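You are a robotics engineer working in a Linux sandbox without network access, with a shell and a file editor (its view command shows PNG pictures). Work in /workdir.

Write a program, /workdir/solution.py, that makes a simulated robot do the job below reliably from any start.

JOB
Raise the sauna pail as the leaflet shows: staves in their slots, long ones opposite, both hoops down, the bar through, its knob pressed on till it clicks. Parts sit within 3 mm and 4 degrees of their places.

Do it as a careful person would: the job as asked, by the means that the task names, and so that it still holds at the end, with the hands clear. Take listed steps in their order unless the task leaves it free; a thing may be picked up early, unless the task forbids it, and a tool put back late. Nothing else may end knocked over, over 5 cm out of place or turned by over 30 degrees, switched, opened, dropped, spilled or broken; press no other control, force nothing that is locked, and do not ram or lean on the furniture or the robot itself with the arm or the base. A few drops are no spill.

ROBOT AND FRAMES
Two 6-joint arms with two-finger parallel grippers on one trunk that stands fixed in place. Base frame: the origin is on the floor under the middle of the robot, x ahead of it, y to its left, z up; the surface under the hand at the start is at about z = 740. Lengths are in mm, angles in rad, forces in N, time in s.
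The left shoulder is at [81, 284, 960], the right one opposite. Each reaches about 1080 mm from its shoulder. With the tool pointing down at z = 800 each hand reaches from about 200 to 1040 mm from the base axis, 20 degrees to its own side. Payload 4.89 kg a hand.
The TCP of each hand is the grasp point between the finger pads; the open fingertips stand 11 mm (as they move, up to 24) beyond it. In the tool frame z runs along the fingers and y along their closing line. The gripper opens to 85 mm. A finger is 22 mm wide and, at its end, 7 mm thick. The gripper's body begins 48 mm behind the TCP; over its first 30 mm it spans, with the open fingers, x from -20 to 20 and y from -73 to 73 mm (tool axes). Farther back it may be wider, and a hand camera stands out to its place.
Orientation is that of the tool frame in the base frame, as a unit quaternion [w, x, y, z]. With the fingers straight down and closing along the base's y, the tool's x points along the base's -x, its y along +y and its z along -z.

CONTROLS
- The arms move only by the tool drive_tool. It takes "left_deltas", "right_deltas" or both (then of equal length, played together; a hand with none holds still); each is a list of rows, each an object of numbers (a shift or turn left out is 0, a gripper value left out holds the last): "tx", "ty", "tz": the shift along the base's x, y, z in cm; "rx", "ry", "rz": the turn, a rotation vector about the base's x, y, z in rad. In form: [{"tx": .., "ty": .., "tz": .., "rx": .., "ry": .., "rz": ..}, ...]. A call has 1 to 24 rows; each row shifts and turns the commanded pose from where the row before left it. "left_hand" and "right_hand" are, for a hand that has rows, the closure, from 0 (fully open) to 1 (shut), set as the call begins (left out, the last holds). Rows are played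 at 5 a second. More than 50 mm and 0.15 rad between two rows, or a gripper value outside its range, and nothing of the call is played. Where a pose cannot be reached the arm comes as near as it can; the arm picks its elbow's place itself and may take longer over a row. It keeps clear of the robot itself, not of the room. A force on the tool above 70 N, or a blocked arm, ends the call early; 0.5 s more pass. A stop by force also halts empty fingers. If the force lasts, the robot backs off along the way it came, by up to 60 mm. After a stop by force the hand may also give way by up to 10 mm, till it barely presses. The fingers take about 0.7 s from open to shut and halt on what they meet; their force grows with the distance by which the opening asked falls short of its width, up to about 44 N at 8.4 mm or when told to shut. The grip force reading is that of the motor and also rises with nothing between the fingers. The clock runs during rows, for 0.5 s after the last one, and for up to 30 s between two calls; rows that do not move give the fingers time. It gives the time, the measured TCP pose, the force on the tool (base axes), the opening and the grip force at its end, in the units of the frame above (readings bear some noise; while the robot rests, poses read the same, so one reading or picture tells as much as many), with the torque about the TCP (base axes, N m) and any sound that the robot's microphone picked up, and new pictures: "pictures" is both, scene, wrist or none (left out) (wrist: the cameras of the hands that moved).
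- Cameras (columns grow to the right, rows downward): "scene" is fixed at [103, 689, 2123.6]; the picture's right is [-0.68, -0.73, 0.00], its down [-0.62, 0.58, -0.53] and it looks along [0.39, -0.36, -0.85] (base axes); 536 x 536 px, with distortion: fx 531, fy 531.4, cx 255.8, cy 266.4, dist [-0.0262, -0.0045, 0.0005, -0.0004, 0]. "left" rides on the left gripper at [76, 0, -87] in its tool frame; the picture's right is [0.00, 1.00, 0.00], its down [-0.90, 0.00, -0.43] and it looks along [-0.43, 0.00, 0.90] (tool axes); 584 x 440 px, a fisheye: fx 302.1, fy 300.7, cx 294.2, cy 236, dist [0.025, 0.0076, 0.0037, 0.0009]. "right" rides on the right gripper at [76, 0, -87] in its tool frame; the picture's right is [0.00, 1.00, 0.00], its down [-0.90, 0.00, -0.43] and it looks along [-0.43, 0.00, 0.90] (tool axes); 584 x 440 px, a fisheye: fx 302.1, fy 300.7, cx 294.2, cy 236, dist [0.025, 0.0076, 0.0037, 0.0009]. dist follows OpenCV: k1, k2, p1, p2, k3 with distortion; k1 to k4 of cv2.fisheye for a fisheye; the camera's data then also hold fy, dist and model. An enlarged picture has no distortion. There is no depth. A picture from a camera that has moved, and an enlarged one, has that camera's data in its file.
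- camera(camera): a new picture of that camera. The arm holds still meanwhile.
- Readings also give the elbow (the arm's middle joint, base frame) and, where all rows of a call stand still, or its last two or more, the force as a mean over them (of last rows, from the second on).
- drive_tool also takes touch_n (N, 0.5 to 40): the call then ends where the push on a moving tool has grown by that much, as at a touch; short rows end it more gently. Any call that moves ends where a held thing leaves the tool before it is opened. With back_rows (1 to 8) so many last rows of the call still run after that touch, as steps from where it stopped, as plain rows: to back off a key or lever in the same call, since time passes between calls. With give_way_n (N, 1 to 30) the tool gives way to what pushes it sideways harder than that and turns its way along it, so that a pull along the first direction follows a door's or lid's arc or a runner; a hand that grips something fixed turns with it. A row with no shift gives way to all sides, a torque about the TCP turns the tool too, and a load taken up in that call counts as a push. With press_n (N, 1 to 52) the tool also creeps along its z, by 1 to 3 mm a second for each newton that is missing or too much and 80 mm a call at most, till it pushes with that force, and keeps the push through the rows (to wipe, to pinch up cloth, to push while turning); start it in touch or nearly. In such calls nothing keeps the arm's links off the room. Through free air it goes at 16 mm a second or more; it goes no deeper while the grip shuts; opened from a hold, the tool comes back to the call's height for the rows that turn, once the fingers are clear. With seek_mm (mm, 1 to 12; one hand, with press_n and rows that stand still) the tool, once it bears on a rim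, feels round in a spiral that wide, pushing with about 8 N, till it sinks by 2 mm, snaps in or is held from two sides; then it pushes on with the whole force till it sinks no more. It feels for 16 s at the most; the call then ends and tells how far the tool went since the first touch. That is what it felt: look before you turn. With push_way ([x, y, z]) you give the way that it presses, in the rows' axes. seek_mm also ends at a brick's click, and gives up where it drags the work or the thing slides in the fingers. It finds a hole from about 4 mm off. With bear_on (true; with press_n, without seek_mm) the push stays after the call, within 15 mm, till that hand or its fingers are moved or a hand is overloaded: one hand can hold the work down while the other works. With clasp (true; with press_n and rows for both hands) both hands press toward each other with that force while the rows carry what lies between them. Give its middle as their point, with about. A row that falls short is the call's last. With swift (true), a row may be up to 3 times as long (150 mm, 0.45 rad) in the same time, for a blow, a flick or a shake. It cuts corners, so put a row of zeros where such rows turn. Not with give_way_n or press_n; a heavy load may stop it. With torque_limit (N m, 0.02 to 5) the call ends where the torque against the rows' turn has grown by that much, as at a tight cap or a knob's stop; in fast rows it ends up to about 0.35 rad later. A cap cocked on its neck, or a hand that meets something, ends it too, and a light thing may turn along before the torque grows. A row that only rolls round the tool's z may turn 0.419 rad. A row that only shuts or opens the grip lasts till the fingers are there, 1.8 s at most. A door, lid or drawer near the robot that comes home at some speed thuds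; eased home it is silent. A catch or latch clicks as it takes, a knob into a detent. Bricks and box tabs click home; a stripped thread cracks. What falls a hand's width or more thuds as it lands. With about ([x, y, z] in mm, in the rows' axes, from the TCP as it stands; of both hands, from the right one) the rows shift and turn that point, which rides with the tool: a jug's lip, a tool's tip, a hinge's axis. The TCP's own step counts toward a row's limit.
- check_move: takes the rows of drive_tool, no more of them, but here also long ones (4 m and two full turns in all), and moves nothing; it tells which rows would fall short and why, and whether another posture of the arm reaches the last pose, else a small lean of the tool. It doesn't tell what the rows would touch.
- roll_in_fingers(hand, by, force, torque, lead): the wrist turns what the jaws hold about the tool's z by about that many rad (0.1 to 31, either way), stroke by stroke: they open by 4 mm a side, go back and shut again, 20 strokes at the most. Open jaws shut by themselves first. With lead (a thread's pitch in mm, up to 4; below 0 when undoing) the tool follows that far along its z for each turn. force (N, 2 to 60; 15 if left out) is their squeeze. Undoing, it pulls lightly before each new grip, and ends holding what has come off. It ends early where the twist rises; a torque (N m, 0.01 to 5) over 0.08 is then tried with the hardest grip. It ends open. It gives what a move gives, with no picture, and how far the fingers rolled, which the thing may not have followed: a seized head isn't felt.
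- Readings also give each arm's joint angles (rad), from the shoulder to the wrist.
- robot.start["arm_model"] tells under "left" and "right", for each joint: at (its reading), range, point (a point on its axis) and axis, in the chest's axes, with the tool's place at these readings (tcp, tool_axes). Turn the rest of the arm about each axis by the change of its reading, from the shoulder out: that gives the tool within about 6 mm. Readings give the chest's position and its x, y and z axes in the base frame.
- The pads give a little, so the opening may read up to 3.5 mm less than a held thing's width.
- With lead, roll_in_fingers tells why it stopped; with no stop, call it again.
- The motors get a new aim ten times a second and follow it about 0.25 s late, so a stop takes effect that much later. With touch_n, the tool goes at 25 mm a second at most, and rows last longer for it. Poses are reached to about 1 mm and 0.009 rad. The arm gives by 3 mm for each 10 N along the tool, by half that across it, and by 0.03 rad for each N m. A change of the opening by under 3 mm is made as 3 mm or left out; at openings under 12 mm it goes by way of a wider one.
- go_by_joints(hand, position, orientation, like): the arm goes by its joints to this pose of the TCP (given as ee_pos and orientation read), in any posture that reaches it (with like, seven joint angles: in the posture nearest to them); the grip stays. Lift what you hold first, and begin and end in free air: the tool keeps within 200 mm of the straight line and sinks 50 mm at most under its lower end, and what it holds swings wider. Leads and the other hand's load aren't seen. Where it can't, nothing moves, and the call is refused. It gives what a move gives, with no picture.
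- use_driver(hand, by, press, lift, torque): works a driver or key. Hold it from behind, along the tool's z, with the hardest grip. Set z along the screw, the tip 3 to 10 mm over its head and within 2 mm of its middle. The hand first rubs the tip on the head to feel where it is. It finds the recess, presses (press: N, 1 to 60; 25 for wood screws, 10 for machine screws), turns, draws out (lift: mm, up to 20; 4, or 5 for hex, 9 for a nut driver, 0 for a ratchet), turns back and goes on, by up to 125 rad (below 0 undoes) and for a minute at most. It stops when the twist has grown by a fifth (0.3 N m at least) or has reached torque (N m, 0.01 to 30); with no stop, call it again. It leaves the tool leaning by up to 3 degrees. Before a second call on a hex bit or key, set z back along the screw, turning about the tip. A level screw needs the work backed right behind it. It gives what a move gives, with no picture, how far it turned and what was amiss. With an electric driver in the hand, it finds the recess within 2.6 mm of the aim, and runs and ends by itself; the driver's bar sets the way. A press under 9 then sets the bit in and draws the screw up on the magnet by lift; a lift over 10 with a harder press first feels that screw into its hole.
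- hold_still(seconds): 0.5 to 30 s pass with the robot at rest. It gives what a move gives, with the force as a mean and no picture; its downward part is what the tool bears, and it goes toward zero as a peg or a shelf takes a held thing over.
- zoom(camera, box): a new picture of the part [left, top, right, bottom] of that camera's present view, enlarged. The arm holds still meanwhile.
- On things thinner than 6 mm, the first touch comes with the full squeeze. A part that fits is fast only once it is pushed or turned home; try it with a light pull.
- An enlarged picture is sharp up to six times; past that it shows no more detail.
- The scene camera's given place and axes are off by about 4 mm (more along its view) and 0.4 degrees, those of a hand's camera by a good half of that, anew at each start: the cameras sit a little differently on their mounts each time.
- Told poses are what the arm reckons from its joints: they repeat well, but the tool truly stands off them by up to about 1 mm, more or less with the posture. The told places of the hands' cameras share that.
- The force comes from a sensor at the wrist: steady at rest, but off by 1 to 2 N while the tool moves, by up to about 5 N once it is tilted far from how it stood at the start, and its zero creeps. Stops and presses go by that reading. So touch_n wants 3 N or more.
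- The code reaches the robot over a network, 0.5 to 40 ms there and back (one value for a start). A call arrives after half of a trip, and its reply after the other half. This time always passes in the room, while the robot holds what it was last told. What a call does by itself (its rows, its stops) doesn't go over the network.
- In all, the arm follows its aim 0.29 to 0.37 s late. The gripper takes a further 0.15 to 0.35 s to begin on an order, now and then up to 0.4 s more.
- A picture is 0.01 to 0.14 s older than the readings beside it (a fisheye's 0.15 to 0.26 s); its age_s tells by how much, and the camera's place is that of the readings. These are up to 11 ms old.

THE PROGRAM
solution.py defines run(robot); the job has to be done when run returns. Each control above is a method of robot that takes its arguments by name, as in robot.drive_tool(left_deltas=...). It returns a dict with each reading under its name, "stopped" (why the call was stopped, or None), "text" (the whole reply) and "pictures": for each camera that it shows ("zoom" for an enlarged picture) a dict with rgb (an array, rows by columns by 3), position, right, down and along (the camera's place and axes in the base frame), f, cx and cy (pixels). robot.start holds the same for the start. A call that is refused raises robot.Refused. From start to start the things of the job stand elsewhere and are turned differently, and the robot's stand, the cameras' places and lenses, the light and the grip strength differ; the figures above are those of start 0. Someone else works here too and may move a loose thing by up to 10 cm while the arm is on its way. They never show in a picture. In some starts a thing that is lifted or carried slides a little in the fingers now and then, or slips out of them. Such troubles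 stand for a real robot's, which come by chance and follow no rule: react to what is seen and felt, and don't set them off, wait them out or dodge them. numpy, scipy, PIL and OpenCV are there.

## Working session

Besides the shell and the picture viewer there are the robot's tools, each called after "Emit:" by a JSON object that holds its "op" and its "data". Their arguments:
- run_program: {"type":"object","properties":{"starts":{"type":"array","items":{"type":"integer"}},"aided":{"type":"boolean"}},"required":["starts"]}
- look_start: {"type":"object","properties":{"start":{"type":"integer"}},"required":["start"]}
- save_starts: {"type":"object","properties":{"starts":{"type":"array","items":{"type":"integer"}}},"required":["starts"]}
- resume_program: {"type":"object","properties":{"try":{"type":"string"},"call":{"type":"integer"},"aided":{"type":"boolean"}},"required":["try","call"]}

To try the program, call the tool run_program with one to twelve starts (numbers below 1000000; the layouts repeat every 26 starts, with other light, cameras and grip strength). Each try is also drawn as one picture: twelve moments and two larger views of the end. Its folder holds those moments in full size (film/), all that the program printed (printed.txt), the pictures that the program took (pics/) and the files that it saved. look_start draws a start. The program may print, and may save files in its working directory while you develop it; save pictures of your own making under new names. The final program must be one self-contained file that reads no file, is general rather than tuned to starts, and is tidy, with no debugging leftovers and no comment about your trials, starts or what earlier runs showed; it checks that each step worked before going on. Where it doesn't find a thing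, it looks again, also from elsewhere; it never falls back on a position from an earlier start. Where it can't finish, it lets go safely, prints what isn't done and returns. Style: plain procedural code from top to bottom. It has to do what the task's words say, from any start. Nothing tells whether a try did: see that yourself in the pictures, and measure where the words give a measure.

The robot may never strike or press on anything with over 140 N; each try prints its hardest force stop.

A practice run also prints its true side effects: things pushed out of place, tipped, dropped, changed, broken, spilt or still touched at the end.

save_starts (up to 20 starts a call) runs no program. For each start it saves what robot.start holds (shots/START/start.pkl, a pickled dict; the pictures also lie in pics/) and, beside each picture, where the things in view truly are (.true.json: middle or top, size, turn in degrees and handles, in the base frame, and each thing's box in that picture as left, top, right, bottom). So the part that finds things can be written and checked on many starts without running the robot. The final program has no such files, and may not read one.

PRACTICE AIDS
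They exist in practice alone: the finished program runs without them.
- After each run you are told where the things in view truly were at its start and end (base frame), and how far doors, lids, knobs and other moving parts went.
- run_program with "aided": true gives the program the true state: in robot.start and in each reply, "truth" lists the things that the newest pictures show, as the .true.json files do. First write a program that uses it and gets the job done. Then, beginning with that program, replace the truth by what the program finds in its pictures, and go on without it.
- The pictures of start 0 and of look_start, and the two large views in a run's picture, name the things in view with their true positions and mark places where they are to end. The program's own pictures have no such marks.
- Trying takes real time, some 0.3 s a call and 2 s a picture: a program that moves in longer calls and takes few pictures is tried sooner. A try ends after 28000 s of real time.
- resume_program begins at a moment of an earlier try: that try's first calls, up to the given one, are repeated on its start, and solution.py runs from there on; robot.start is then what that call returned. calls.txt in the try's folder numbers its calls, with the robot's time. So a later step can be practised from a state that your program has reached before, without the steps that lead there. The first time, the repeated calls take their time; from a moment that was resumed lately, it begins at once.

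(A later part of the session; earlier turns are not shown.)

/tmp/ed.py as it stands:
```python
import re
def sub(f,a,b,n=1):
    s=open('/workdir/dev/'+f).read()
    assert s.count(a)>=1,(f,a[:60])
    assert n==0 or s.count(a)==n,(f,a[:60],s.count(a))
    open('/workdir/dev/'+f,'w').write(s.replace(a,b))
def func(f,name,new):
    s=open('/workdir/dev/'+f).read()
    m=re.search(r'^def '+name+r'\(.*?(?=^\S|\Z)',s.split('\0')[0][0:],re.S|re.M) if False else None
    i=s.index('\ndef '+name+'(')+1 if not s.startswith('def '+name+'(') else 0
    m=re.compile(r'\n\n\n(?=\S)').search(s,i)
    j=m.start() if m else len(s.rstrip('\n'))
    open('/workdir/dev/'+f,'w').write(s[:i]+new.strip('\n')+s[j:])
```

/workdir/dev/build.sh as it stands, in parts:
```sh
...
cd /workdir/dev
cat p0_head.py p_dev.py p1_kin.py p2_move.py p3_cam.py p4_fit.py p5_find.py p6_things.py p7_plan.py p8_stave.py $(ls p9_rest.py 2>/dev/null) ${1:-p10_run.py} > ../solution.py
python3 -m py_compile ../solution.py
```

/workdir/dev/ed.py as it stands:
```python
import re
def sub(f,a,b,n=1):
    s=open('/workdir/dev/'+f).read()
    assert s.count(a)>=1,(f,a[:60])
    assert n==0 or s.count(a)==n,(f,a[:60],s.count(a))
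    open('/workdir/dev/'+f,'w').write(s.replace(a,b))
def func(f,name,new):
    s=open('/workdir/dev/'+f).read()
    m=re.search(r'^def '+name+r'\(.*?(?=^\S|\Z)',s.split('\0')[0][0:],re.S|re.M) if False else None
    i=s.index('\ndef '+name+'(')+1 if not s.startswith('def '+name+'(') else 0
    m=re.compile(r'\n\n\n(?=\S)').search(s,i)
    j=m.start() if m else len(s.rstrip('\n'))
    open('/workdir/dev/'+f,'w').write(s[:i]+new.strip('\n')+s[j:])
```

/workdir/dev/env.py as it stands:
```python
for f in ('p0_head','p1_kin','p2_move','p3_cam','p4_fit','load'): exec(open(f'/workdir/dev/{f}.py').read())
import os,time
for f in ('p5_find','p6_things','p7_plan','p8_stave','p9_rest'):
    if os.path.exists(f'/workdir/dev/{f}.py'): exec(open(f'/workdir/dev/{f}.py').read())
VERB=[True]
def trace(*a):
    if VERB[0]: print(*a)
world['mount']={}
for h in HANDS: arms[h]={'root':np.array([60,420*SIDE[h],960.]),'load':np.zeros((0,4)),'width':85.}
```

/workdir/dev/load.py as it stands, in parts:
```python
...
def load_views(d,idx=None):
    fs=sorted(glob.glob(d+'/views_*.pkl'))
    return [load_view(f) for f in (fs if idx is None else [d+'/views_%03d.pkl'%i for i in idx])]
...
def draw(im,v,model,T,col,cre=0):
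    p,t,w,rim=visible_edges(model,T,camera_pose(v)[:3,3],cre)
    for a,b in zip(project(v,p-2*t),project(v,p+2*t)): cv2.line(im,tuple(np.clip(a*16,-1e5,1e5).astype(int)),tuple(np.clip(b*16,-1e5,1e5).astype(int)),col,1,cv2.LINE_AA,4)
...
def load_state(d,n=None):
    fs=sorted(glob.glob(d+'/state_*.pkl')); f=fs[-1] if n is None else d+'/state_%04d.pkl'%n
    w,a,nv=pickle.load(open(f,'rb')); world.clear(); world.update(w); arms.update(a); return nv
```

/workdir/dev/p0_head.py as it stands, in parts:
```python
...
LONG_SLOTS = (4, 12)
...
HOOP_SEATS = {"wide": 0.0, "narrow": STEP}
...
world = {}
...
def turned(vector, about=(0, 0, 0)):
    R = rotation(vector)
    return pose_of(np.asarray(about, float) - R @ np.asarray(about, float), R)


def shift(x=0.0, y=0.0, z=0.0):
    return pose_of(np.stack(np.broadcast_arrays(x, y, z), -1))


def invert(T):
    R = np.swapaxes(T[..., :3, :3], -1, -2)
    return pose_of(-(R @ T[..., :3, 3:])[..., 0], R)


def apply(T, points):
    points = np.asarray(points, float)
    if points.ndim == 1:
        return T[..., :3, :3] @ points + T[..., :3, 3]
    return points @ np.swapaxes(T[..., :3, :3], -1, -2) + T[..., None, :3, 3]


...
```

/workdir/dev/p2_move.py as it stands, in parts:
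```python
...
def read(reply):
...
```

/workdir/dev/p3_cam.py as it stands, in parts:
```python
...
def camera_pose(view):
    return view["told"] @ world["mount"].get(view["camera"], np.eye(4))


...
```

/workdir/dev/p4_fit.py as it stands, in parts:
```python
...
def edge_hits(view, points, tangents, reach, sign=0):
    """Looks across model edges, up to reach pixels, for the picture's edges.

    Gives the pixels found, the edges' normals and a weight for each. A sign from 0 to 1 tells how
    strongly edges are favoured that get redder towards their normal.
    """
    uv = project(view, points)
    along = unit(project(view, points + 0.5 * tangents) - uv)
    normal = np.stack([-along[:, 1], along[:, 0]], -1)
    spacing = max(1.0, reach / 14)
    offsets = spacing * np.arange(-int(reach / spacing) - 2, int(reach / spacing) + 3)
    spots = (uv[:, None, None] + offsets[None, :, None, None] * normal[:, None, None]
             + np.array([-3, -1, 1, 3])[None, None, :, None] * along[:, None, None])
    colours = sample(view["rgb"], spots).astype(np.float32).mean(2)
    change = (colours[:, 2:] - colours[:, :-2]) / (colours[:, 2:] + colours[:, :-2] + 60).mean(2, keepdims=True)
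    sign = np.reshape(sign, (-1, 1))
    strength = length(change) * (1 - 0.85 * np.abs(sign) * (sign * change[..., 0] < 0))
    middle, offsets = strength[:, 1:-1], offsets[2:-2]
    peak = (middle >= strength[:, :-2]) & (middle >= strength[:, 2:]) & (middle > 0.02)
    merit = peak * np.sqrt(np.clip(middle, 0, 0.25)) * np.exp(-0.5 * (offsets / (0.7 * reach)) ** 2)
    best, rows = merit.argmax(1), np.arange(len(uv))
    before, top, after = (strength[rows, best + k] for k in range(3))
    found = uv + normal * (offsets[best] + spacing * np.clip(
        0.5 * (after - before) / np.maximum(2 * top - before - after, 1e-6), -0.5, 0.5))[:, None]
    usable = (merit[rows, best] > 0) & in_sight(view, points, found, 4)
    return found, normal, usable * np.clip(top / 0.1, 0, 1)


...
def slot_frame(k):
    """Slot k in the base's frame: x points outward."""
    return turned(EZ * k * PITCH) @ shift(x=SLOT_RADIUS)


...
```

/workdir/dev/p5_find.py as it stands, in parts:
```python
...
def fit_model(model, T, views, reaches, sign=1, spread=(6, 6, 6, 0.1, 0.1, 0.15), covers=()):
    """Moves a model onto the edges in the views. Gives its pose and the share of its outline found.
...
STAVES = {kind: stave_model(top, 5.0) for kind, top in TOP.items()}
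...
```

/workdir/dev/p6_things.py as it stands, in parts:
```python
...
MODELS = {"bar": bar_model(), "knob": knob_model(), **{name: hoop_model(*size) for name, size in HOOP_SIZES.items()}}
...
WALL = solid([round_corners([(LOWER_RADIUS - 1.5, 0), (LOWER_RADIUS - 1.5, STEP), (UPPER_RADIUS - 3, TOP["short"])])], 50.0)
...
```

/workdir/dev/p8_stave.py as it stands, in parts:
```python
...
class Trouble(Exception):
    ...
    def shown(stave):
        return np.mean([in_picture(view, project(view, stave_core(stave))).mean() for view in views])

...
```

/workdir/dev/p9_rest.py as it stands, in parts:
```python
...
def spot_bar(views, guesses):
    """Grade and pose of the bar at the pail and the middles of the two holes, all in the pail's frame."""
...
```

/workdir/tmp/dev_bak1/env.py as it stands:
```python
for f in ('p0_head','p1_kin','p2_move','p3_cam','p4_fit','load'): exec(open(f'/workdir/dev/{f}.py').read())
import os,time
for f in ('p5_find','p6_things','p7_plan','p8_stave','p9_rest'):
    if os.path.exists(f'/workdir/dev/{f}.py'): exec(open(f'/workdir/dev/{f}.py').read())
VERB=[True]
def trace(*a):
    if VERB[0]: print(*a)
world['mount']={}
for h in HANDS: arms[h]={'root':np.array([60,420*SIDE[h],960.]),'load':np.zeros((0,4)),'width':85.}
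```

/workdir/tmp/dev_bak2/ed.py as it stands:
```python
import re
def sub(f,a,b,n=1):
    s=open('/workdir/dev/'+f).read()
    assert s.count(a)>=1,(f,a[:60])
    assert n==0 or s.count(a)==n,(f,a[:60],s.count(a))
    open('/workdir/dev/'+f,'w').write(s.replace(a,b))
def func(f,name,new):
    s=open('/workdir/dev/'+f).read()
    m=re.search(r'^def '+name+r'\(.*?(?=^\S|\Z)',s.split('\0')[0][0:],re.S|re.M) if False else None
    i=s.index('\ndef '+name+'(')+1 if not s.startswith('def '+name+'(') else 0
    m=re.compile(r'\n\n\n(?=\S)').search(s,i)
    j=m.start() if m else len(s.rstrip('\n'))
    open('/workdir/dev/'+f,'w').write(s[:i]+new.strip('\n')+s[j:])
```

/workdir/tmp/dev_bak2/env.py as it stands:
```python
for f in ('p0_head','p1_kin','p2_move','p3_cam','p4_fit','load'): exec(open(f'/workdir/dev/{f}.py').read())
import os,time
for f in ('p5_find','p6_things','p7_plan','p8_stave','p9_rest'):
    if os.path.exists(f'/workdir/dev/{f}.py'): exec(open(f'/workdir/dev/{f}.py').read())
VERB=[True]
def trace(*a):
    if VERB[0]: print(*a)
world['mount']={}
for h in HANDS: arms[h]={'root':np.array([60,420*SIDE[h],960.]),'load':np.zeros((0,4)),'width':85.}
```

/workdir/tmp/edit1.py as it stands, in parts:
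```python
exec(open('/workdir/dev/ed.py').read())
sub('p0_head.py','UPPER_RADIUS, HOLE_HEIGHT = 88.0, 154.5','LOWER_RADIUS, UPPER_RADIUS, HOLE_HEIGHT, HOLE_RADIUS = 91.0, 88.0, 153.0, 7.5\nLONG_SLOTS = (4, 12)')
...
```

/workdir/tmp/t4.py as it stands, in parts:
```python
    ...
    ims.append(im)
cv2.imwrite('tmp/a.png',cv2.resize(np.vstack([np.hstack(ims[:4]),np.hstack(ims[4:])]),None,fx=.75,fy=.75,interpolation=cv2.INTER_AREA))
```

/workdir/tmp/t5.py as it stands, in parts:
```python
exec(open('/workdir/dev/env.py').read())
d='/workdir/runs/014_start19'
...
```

Emit:
{"op": "resume_program", "data": {"try": "012_start19", "call": 792}}

```text
start 19: the program ran to its end; ended at 1546 s after 347 calls; force stops 0; side effects: pail bar is still touched; picture: runs/015_start19/film.png
truly, at the start (base frame, mm): long stave middle [932.0, -402.0, 747.0], turned 153.0 degrees; short stave middle [856.0, -104.0, 752.0], turned 180.0 degrees; short stave middle [893.0, -492.0, 760.0], turned 167.0 degrees; short stave middle [874.0, -217.0, 747.0], turned -170.0 degrees; short stave middle [639.0, -530.0, 747.0], turned -69.0 degrees; short stave middle [869.0, -449.0, 747.0], turned -175.0 degrees; short stave middle [806.0, -595.0, 747.0], turned -112.0 degrees; short stave middle [735.0, -237.0, 747.0], turned -72.0 degrees; long stave middle [669.0, 338.0, 747.0], turned -57.0 degrees; short stave middle [615.0, 54.0, 747.0], turned -108.0 degrees; short stave middle [920.0, 390.0, 754.0], turned 20.0 degrees; short stave middle [622.0, 140.0, 764.0], turned -73.0 degrees; short stave middle [804.0, 6.0, 759.0], turned 51.0 degrees; short stave middle [847.0, 371.0, 747.0], turned 122.0 degrees; short stave middle [673.0, 427.0, 747.0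], turned -118.0 degrees; short stave middle [702.0, 81.0, 747.0], turned 171.0 degrees
truly, at the end (base frame, mm): long stave middle [711.0, -184.0, 845.0], turned -89.0 degrees; short stave middle [743.0, -22.0, 811.0], turned 68.0 degrees; short stave middle [678.0, -178.0, 810.0], turned -111.0 degrees; short stave middle [769.0, -41.0, 810.0], turned 45.0 degrees; short stave middle [651.0, -41.0, 810.0], turned 135.0 degrees; short stave middle [627.0, -101.0, 810.0], turned 180.0 degrees; short stave middle [633.0, -69.0, 810.0], turned 157.0 degrees; short stave middle [794.0, -100.0, 810.0], turned 0.0 degrees; long stave middle [710.0, -21.0, 846.0], turned 90.0 degrees; short stave middle [788.0, -68.0, 810.0], turned 22.0 degrees; short stave middle [633.0, -133.0, 810.0], turned -158.0 degrees; short stave middle [743.0, -178.0, 810.0], turned -67.0 degrees; short stave middle [651.0, -160.0, 810.0], turned -134.0 degrees; short stave middle [678.0, -23.0, 811.0], turned 113.0 degrees; short stave middle [788.0, -132.0, 810.0], turned -22.0 degrees; short stave middle [770.0, -160.0, 810.0], turned -45.0 degrees
the bar didn't find its hole
```

```bash
cd /workdir; grep -v "trim\|   down" runs/015_start19/log.txt | cut -c10-220 | sed -n 1,90p
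```

```text
  7|   1] thing wide 0.92 (array([582.49, 253.03, 740.93]), array([-0.  ,  0.01,  1.  ])) [0.92 0.  ]
  7|   1] pick left wide [582.49 253.11 753.43] 0.9 (array([ 0.  , -0.01, -1.  ]), array([-0.98,  0.2 , -0.  ])) 26.5
 10|   1]    check view 4 0.88 [ 0.31 -0.13 -0.15]
 14|   1]    shut 4.9 [ 0.3 -0.2  0.8]
 17|   1] bring wide left 0.6 [657.24 -23.54 902.3 ] [-0. -0. -1.] [0.46 0.68 1.27 1.95 1.57 1.05]
 23|   1] held left left views 5 wide 0.81 [ 0.05 -0.47 -1.21] [ 0.51 -0.01 -0.  ] w 4.9
 51|   2] hoop wide views 7 [(0.63, 0), (0.58, 0), (0.25, 18), (0.24, 36), (0.31, 68), (0.29, 78), (0.32, 105), (0.32, 120), (0.33, 126), (0.33, 147), (0.36, 172)] [ 0.    0.    1.    0.39 -0.13 -0.44]
 58|   2] thing narrow 0.86 (array([ 577.64, -314.45,  738.28]), array([-0., -0.,  1.])) [0.86 0.  ]
 58|   2] pick right narrow [ 577.63 -314.47  745.78] 0.8 (array([ 0.,  0., -1.]), array([-0.98, -0.2 , -0.  ])) 26.5
 62|   2]    check view 14 0.82 [0.21 0.03 0.45]
 65|   2]    shut 4.5 [1.2 1.  0.1]
 69|   2] bring narrow right 0.5 [ 760.23 -174.8   898.37] [-0. -0. -1.] [ 0.16  0.68  1.28  1.96  1.58 -0.43]
 75|   2] held right right views 15 narrow 0.72 [ 0.24 -0.27  0.57] [-0.03 -0.37  0.  ] w 3.8
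121|   3] hoop narrow views 17 [(0.61, 73), (0.62, 73), (0.37, 83), (0.31, 97), (0.34, 116), (0.34, 121), (0.35, 130), (0.32, 136), (0.36, 151), (0.32, 166), (0.35, 169)] [ 0.    0.    1.    0.77 -0.45 73.01]
129|   4] thing bar 0.76 (array([534.61,   0.03, 760.74]), array([ 0.  , -1.  ,  0.01])) [0.76 0.65 0.43 0.43]
129|   4] pick left bar [534.68 -84.97 761.26] 1.0 (array([ 0.  , -0.26, -0.96]), array([-0.  ,  0.96, -0.26])) 46.0
137|   4]    check view 24 0.61 [ 0.79 -1.34  0.28]
141|   4]    shut 25.9 [ 2.5  2.  -0.2]
144|   4] bring bar left 0.6 [709.87   6.36 937.59] [ 0.   -0.25 -0.97] [ 0.32  0.65  1.26  2.    1.33 -1.24]
153|   4] held left left views 25 bar 0.71 [ 0.1  -0.25 -0.67] [-0.54  2.8  -0.01] w 25.9
154|   4]       guide 95.5 [ 3.72  1.26 13.73  2.9   1.21 13.73] [ 0.2  0.4 -0.6]
156|   4]       guide 95.5 [-0.62  0.17  0.41 -1.41 -0.51  0.4 ] [ 0.7  0.6 -0.1]
157|   4]       guide 95.5 [-0.66  0.23  0.15 -0.93 -0.37  0.15] [ 0.2  0.8 -0.3]
158|   4]       guide 95.5 [ 0.52 -0.46 -0.43  1.09  0.58 -0.44] [ 0.3  0.6 -0.2]
166|   4]    ear 0.75 [  0.03  82.18 152.73]
166|   5]    ear 0.79 [  1.03 -83.02 152.41]
166|   5]    bar views 27 0.73 head [  0.08 280.43 154.13] tip [ -0.29  92.44 154.69] holes in bar [  1.99   0.34 198.25   2.81   1.66 363.45]
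166|   5]       moved in hand [ -0.7   -0.52   2.73  -0.69  -1.42 190.73]
166|   5]       guide 95.5 [ 0.99 -1.26 -3.06  1.92  0.23 -3.07] [ 0.7  0.6 -0.1]
167|   5]       guide 95.5 [-0.46  0.03 -0.13 -0.89 -0.19 -0.13] [ 0.7  0.3 -0.4]
168|   5]       guide 95.5 [-0.46  0.03 -0.23 -0.89 -0.19 -0.23] [ 0.6  0.3 -0.2]
169|   5]       guide 95.5 [ 0.54  0.14 -0.42  0.11 -0.08 -0.42] [ 0.4  0.4 -0.2]
173|   5]       push 17 left 0.0 [ 0.3  1.1 -0.1]
182|   5]    ear 0.83 [ -0.01  74.63 151.88]
182|   5]    ear 0.64 [  0.26 -82.58 152.67]
182|   5]    bar views 29 0.73 head [ -2.34 265.16 155.74] tip [ -0.74  77.21 151.6 ] holes in bar [ -0.34   0.7  190.58  -4.59  -0.38 347.74]
182|   5]       moved in hand [ -1.78  -1.     1.8    1.56  -0.73 189.77]
184|   5]       push -13.4 left 0.0 [ 0.2 -0.2 -0.8]
184|   5]       guide 95.5 [ 2.32  1.48 -5.07 -1.45  0.99 -5.11] [ 0.2 -0.2 -0.8]
185|   5]       guide 95.5 [1.1  0.42 0.17 1.88 1.56 0.16] [0.2 0.1 0.3]
186|   5]       guide 95.5 [-0.04  0.15 -0.04 -0.35 -0.19 -0.04] [-0.1  0.3 -0.3]
193|   5]    ear 0.75 [  0.22  74.67 152.07]
193|   5]    ear 0.62 [  0.33 -82.07 152.74]
193|   5]    bar views 31 0.75 head [ -0.8  284.1  152.57] tip [  0.3   96.1  152.37] holes in bar [  0.28  -0.21 209.43  -0.55  -1.02 366.17]
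193|   5]       moved in hand [  0.51   0.53  -0.64   0.03   0.16 187.36]
193|   5]       guide 95.5 [ 1.4   0.87  0.61  0.39 -0.1   0.6 ] [ 0.2  0.3 -0.5]
194|   5]       guide 95.5 [-0.46 -0.87  0.07 -1.16 -1.54  0.06] [-0.2  0.4 -0.4]
195|   5]       guide 95.5 [-0.17  0.11 -0.76  0.71  0.57 -0.76] [0.1 0.6 0. ]
196|   5]       guide 95.5 [0.24 0.21 0.43 1.12 0.67 0.43] [0.1 0.6 0.1]
198|   5]       push 17 left 0.0 [ 0.2  1.  -0.3]
204|   5]    ear 0.84 [  0.46  74.76 151.93]
204|   5]    ear 0.63 [  0.25 -82.52 152.7 ]
204|   5]    bar views 33 0.68 head [ -0.02 270.   148.26] tip [  0.21  82.01 146.39] holes in bar [ -5.61   0.27 195.19  -7.94  -0.12 352.45]
204|   5]       moved in hand [  2.88   0.32  -3.15   5.11   0.66 184.84]
206|   5]       push -8.8 left 0.0 [ 0.1 -0.2  0. ]
206|   5]       guide 95.5 [-3.07 -0.42 -4.93 -5.74 -0.51 -4.95] [ 0.1 -0.2  0. ]
207|   5]       guide 95.5 [ 0.32 -0.06  0.29  0.62 -0.01  0.29] [ 0.1  0.3 -0.3]
213|   6]    ear 0.71 [ -0.22  74.41 152.04]
213|   6]    ear 0.62 [  0.32 -82.52 152.76]
213|   6]    bar views 35 0.73 head [ -0.26 284.06 150.74] tip [  0.17  96.07 151.1 ] holes in bar [ -0.9   -0.43 209.66  -1.32  -0.25 366.59]
213|   6]       moved in hand [  0.75  -0.39  -0.28   1.5   -0.05 187.71]
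213|   6]       guide 95.5 [-2.34 -0.67  0.57 -2.84 -0.46  0.57] [ 0.   0.3 -0.4]
214|   6]       guide 95.5 [-0.15  0.24 -0.13 -0.65  0.45 -0.13] [ 0.1  0.7 -0.3]
215|   6]       guide 95.5 [-0.05  0.14 -0.13 -0.55  0.35 -0.13] [ 0.3  0.6 -0.1]
217|   6]       push 17 left 0.0 [0.2 0.6 0. ]
223|   6]    ear 0.84 [ -0.01  74.72 151.93]
223|   6]    ear 0.67 [  0.2  -82.39 152.57]
223|   6]    bar views 37 0.69 head [ -0.69 268.2  152.15] tip [ -1.23  80.23 155.04] holes in bar [  3.19   1.23 193.46   4.96   1.89 350.56]
223|   6]       moved in hand [  0.68   0.22  -1.14  -1.84  -0.73 186.84]
224|   6]       push -10.5 left 0.0 [ 0.4 -0.2 -0.2]
224|   6]       guide 95.5 [ 0.99 -0.18 -4.91  3.02  0.99 -4.92] [ 0.4 -0.2 -0.2]
225|   6]       guide 95.5 [ 0.03 -0.34 -0.37  1.8  -0.79 -0.38] [ 0.1 -0.1 -0.4]
226|   6]       guide 95.5 [-0.04  0.45  0.04 -0.99  0.    0.04] [ 0.3  0.2 -0.3]
227|   6]       guide 95.5 [ 0.06  0.55  0.24 -0.89  0.1   0.24] [ 0.2  0.  -0.4]
234|   6]    ear 0.78 [  0.02  74.34 152.34]
234|   6]    ear 0.65 [  0.29 -82.57 152.77]
234|   6]    bar views 39 0.71 head [  0.01 282.65 151.04] tip [  0.76  94.66 149.38] holes in bar [ -3.13  -0.82 208.29  -4.94  -1.18 365.19]
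234|   6]       moved in hand [  0.15   0.23   1.03   3.07   1.25 189.01]
234|   6]       guide 95.5 [ 1.27 -0.34 -0.84 -0.89 -0.77 -0.85] [-0.2  0.2 -0.1]
235|   6]       guide 95.5 [ 0.5   0.28 -0.09  0.53 -0.23 -0.09] [0.1 0.5 0.1]
241|   7]    ear 0.73 [ -0.05  74.37 152.17]
241|   7]    ear 0.63 [  0.28 -82.53 152.59]
241|   7]    bar views 41 0.72 head [ -0.59 283.01 150.78] tip [ -0.25  95.01 150.63] holes in bar [ -1.56   0.17 208.63  -2.11   0.22 365.53]
241|   7]       moved in hand [ -0.51   0.03   0.4    0.18  -0.47 188.4 ]
241|   7]       guide 95.5 [ 1.17  0.1  -0.49  0.51  0.16 -0.49] [0.  0.3 0.2]
242|   7]       guide 95.5 [-0.03 -0.8   0.3  -0.69 -0.74  0.3 ] [0.1 0.2 0.4]
243|   7]       guide 95.5 [-0.21  0.47 -0.01  0.22  0.54 -0.01] [ 0.2  0.1 -0.2]
246|   7]       push 17 left 0.0 [ 0.1  1.2 -0.3]
261|   7]    ear 0.49 [ -0.54  75.16 153.31]
261|   7]    ear 0.68 [  0.35 -82.47 152.56]
```

```bash
cd /workdir; cat > tmp/t6.py <<'E'
exec(open('/workdir/dev/env.py').read())
d=sys.argv[1]; load_state(d)
def pv(idx):
    V=load_views(d,idx)
    for v in V: v['told']=invert(world['bases'][v['camera']])@v['told']
    return V
ims=[]
for n in map(int,sys.argv[2:]):
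    V=pv([n,n+1]); v=V[0]
    guess=invert(world['bases']['left'])@v['arms']['left']['pose']@v['held']['left']['grip']
    g,bar,holes=spot_bar(V,[guess @ turned(sag * guess[0, :3]) for sag in (0, -0.04, 0.04)])
    for v in sorted(V,key=lambda v:camera_pose(v)[2,3]):
        im=shown(v,False); draw(im,v,MODELS['bar'],bar,(0,255,0)); cv2.putText(im,str(v['n']),(3,14),0,.5,(0,255,255),1); ims.append(im)
n=len(ims)//2
cv2.imwrite('tmp/a.png',np.vstack([np.hstack(ims[0::2]),np.hstack(ims[1::2])]))
E
python3 tmp/t6.py runs/015_start19 27 29 33 | cut -c1-200
```

```text
   ear 0.75 [  0.03  82.18 152.73]
   ear 0.79 [  1.03 -83.02 152.41]
   bar views 27 0.73 head [  0.36 283.02 150.97] tip [  0.64  95.03 148.72] holes in bar [ -4.17  -0.62 200.8   -5.83   0.13 365.99]
   ear 0.83 [ -0.01  74.63 151.88]
   ear 0.64 [  0.26 -82.58 152.67]
   bar views 29 0.74 head [ -2.34 265.14 155.76] tip [ -0.73  77.19 151.57] holes in bar [ -0.37   0.7  190.56  -4.66  -0.39 347.71]
   ear 0.84 [  0.46  74.76 151.93]
   ear 0.63 [  0.25 -82.52 152.7 ]
   bar views 33 0.68 head [ -0.41 264.83 152.47] tip [ -0.19  76.85 150.41] holes in bar [ -1.54   0.65 190.07  -4.05   0.26 347.33]
```

View /workdir/tmp/a.png

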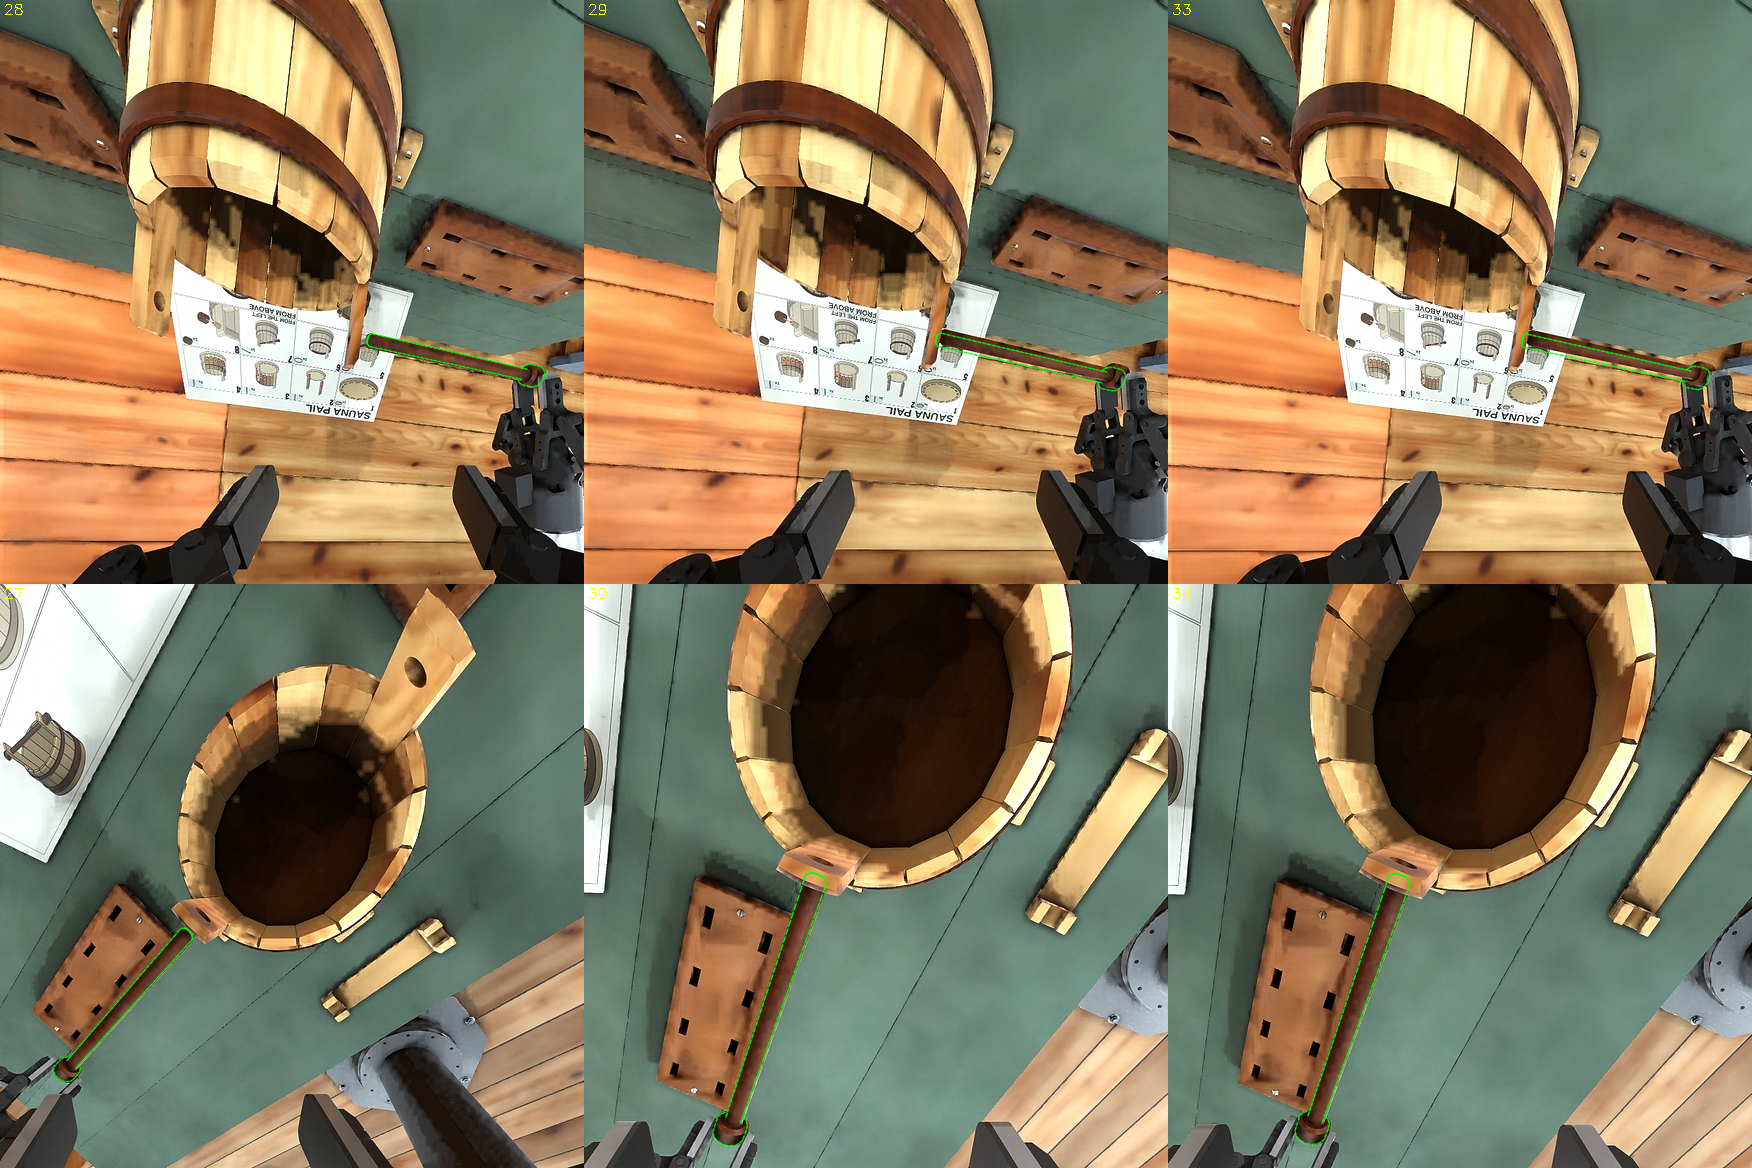

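```bash
cd /workdir; python3 - <<'E'
import json
print({(t.get('name'),tuple(t['size'])) for t in json.load(open('shots/19/pics/000_scene.true.json'))['things']})
print(json.load(open('shots/19/pics/000_scene.true.json'))['things'][0])
E
python3 - <<'E'
exec(open('/workdir/dev/ed.py').read())
sub('p4_fit.py','''    Gives the pixels found, the edges' normals and a weight for each. A sign from 0 to 1 tells how
    strongly edges are favoured that get redder towards their normal.
''','''    Gives the pixels found, the edges' normals and a weight for each. A sign up to 1 favours edges that
    get redder towards their normal, as light wood does; one down to -1 those that get less green, as dark wood does.
''')
sub('p4_fit.py','''(sign * change[..., 0] < 0))''','''np.where(sign > 0, change[..., 0] < 0, change[..., 1] > 0))''')
E
cat > tmp/t7.py <<'E'
exec(open('/workdir/dev/env.py').read())
d='/workdir/runs/015_start19'; load_state(d)
def pv(idx):
    V=load_views(d,idx)
    for v in V: v['told']=invert(world['bases'][v['camera']])@v['told']
    return V
covers=[(STAVES['long'],slot_frame(k)) for k in LONG_SLOTS]
v=load_views(d,[27])[0]; grip=v['held']['left']['grip']
for n in range(27,45,2):
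    V=pv([n,n+1]); v=V[0]
    guess=invert(world['bases']['left'])@v['arms']['left']['pose']@grip
    out=[]
    for sign in (0,-1):
        T,g=max((fit_model(MODELS['bar'],guess@turned(s*guess[0,:3]),V,(6,3,1.8,1),sign,(6,6,6,.05,.05,.001),covers) for s in (0,-.04,.04)),key=lambda f:f[1])
        out+=[round(g,2),apply(T,[[0,0,0],[0,0,188]]).ravel()-apply(guess,[[0,0,0],[0,0,188]]).ravel()]
    print(n,*out)
for name,idx in (('wide',[7,8,9,10]),('narrow',[17,18,19,20])):
    for sign in (0,-0.5,-1):
        print(name,sign,[(round(g,2),T[:3,3]) for T,g in [fit_model(MODELS[name],shift(z=HOOP_SEATS[name]+z),pv(idx),(4,2.5,1.5,1),sign,(3,3,3,.05,.05,.001),[(WALL,np.eye(4))]) for z in (0,45,100)]])
E
python3 tmp/t7.py
```

```text
{('long stave', (14.0, 35.0, 193.0)), ('short stave', (14.0, 35.0, 123.0))}
{'name': 'long stave', 'centre': [932.0, -402.0, 747.0], 'size': [14.0, 35.0, 193.0], 'yaw': 153.0, 'tilt': 92, 'foot_top_z': [735.0, 758.0], 'box': [305, 171, 340, 198]}
27 0.73 [ 0.29 -0.25 -2.35  0.3  -0.24 -5.13] 0.76 [ 0.33  0.05 -2.48  0.21  0.06 -4.88]
29 0.7 [-0.24  0.36 -1.58 -1.58  0.38 -4.26] 0.72 [-0.33  0.42 -1.59 -1.5   0.41 -2.64]
31 0.69 [-0.02 -1.28 -0.52 -1.01 -1.3  -5.  ] 0.7 [-0.05 -0.63 -1.11 -0.94 -0.65 -4.88]
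33 0.69 [-0.05  0.36 -1.64 -0.73  0.33 -5.35] 0.69 [-0.01  0.46 -1.8  -0.84  0.44 -4.5 ]
35 0.73 [-0.51 -0.59 -1.13 -0.91 -0.7  -6.94] 0.75 [-0.51 -0.49 -1.41 -0.86 -0.59 -6.82]
37 0.68 [-0.37  0.5  -1.7  -1.74  0.41 -5.15] 0.69 [-0.35  0.59 -1.9  -1.66  0.51 -5.16]
39 0.71 [-0.13 -0.55 -1.77 -0.66 -0.6  -8.02] 0.73 [-0.12 -0.06 -1.88 -0.67 -0.11 -7.74]
41 0.72 [ 0.12 -0.59 -1.35 -0.91 -0.71 -8.3 ] 0.71 [ 0.03 -0.12 -1.75 -0.65 -0.25 -8.24]
43 0.69 [-0.21  0.53 -1.59 -1.7   0.38 -6.92] 0.71 [-0.17  0.65 -1.75 -1.82  0.5  -6.78]
wide 0 [(np.float64(0.63), array([ 0.39, -0.13, -0.44])), (np.float64(0.34), array([-0.34,  0.45, 47.71])), (np.float64(0.3), array([ 0.05, -0.03, 99.47]))]
wide -0.5 [(np.float64(0.62), array([ 0.46, -0.1 , -0.45])), (np.float64(0.32), array([-0.47,  0.48, 47.67])), (np.float64(0.27), array([ 0.53, -0.29, 99.47]))]
wide -1 [(np.float64(0.55), array([-0.66,  0.06, -0.11])), (np.float64(0.22), array([-0.51,  0.37, 46.9 ])), (np.float64(0.22), array([ 0.66, -1.05, 99.53]))]
narrow 0 [(np.float64(0.61), array([ 0.78, -0.45, 73.  ])), (np.float64(0.33), array([  0.28,   0.06, 118.96])), (np.float64(0.37), array([ -0.56,   0.29, 173.73]))]
narrow -0.5 [(np.float64(0.61), array([ 0.72, -0.41, 73.01])), (np.float64(0.29), array([  0.04,  -0.05, 119.11])), (np.float64(0.32), array([  0.18,   0.56, 173.52]))]
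narrow -1 [(np.float64(0.6), array([ 0.93, -0.56, 73.01])), (np.float64(0.24), array([  0.67,  -0.08, 119.19])), (np.float64(0.27), array([  0.5 ,   0.66, 173.73]))]
```

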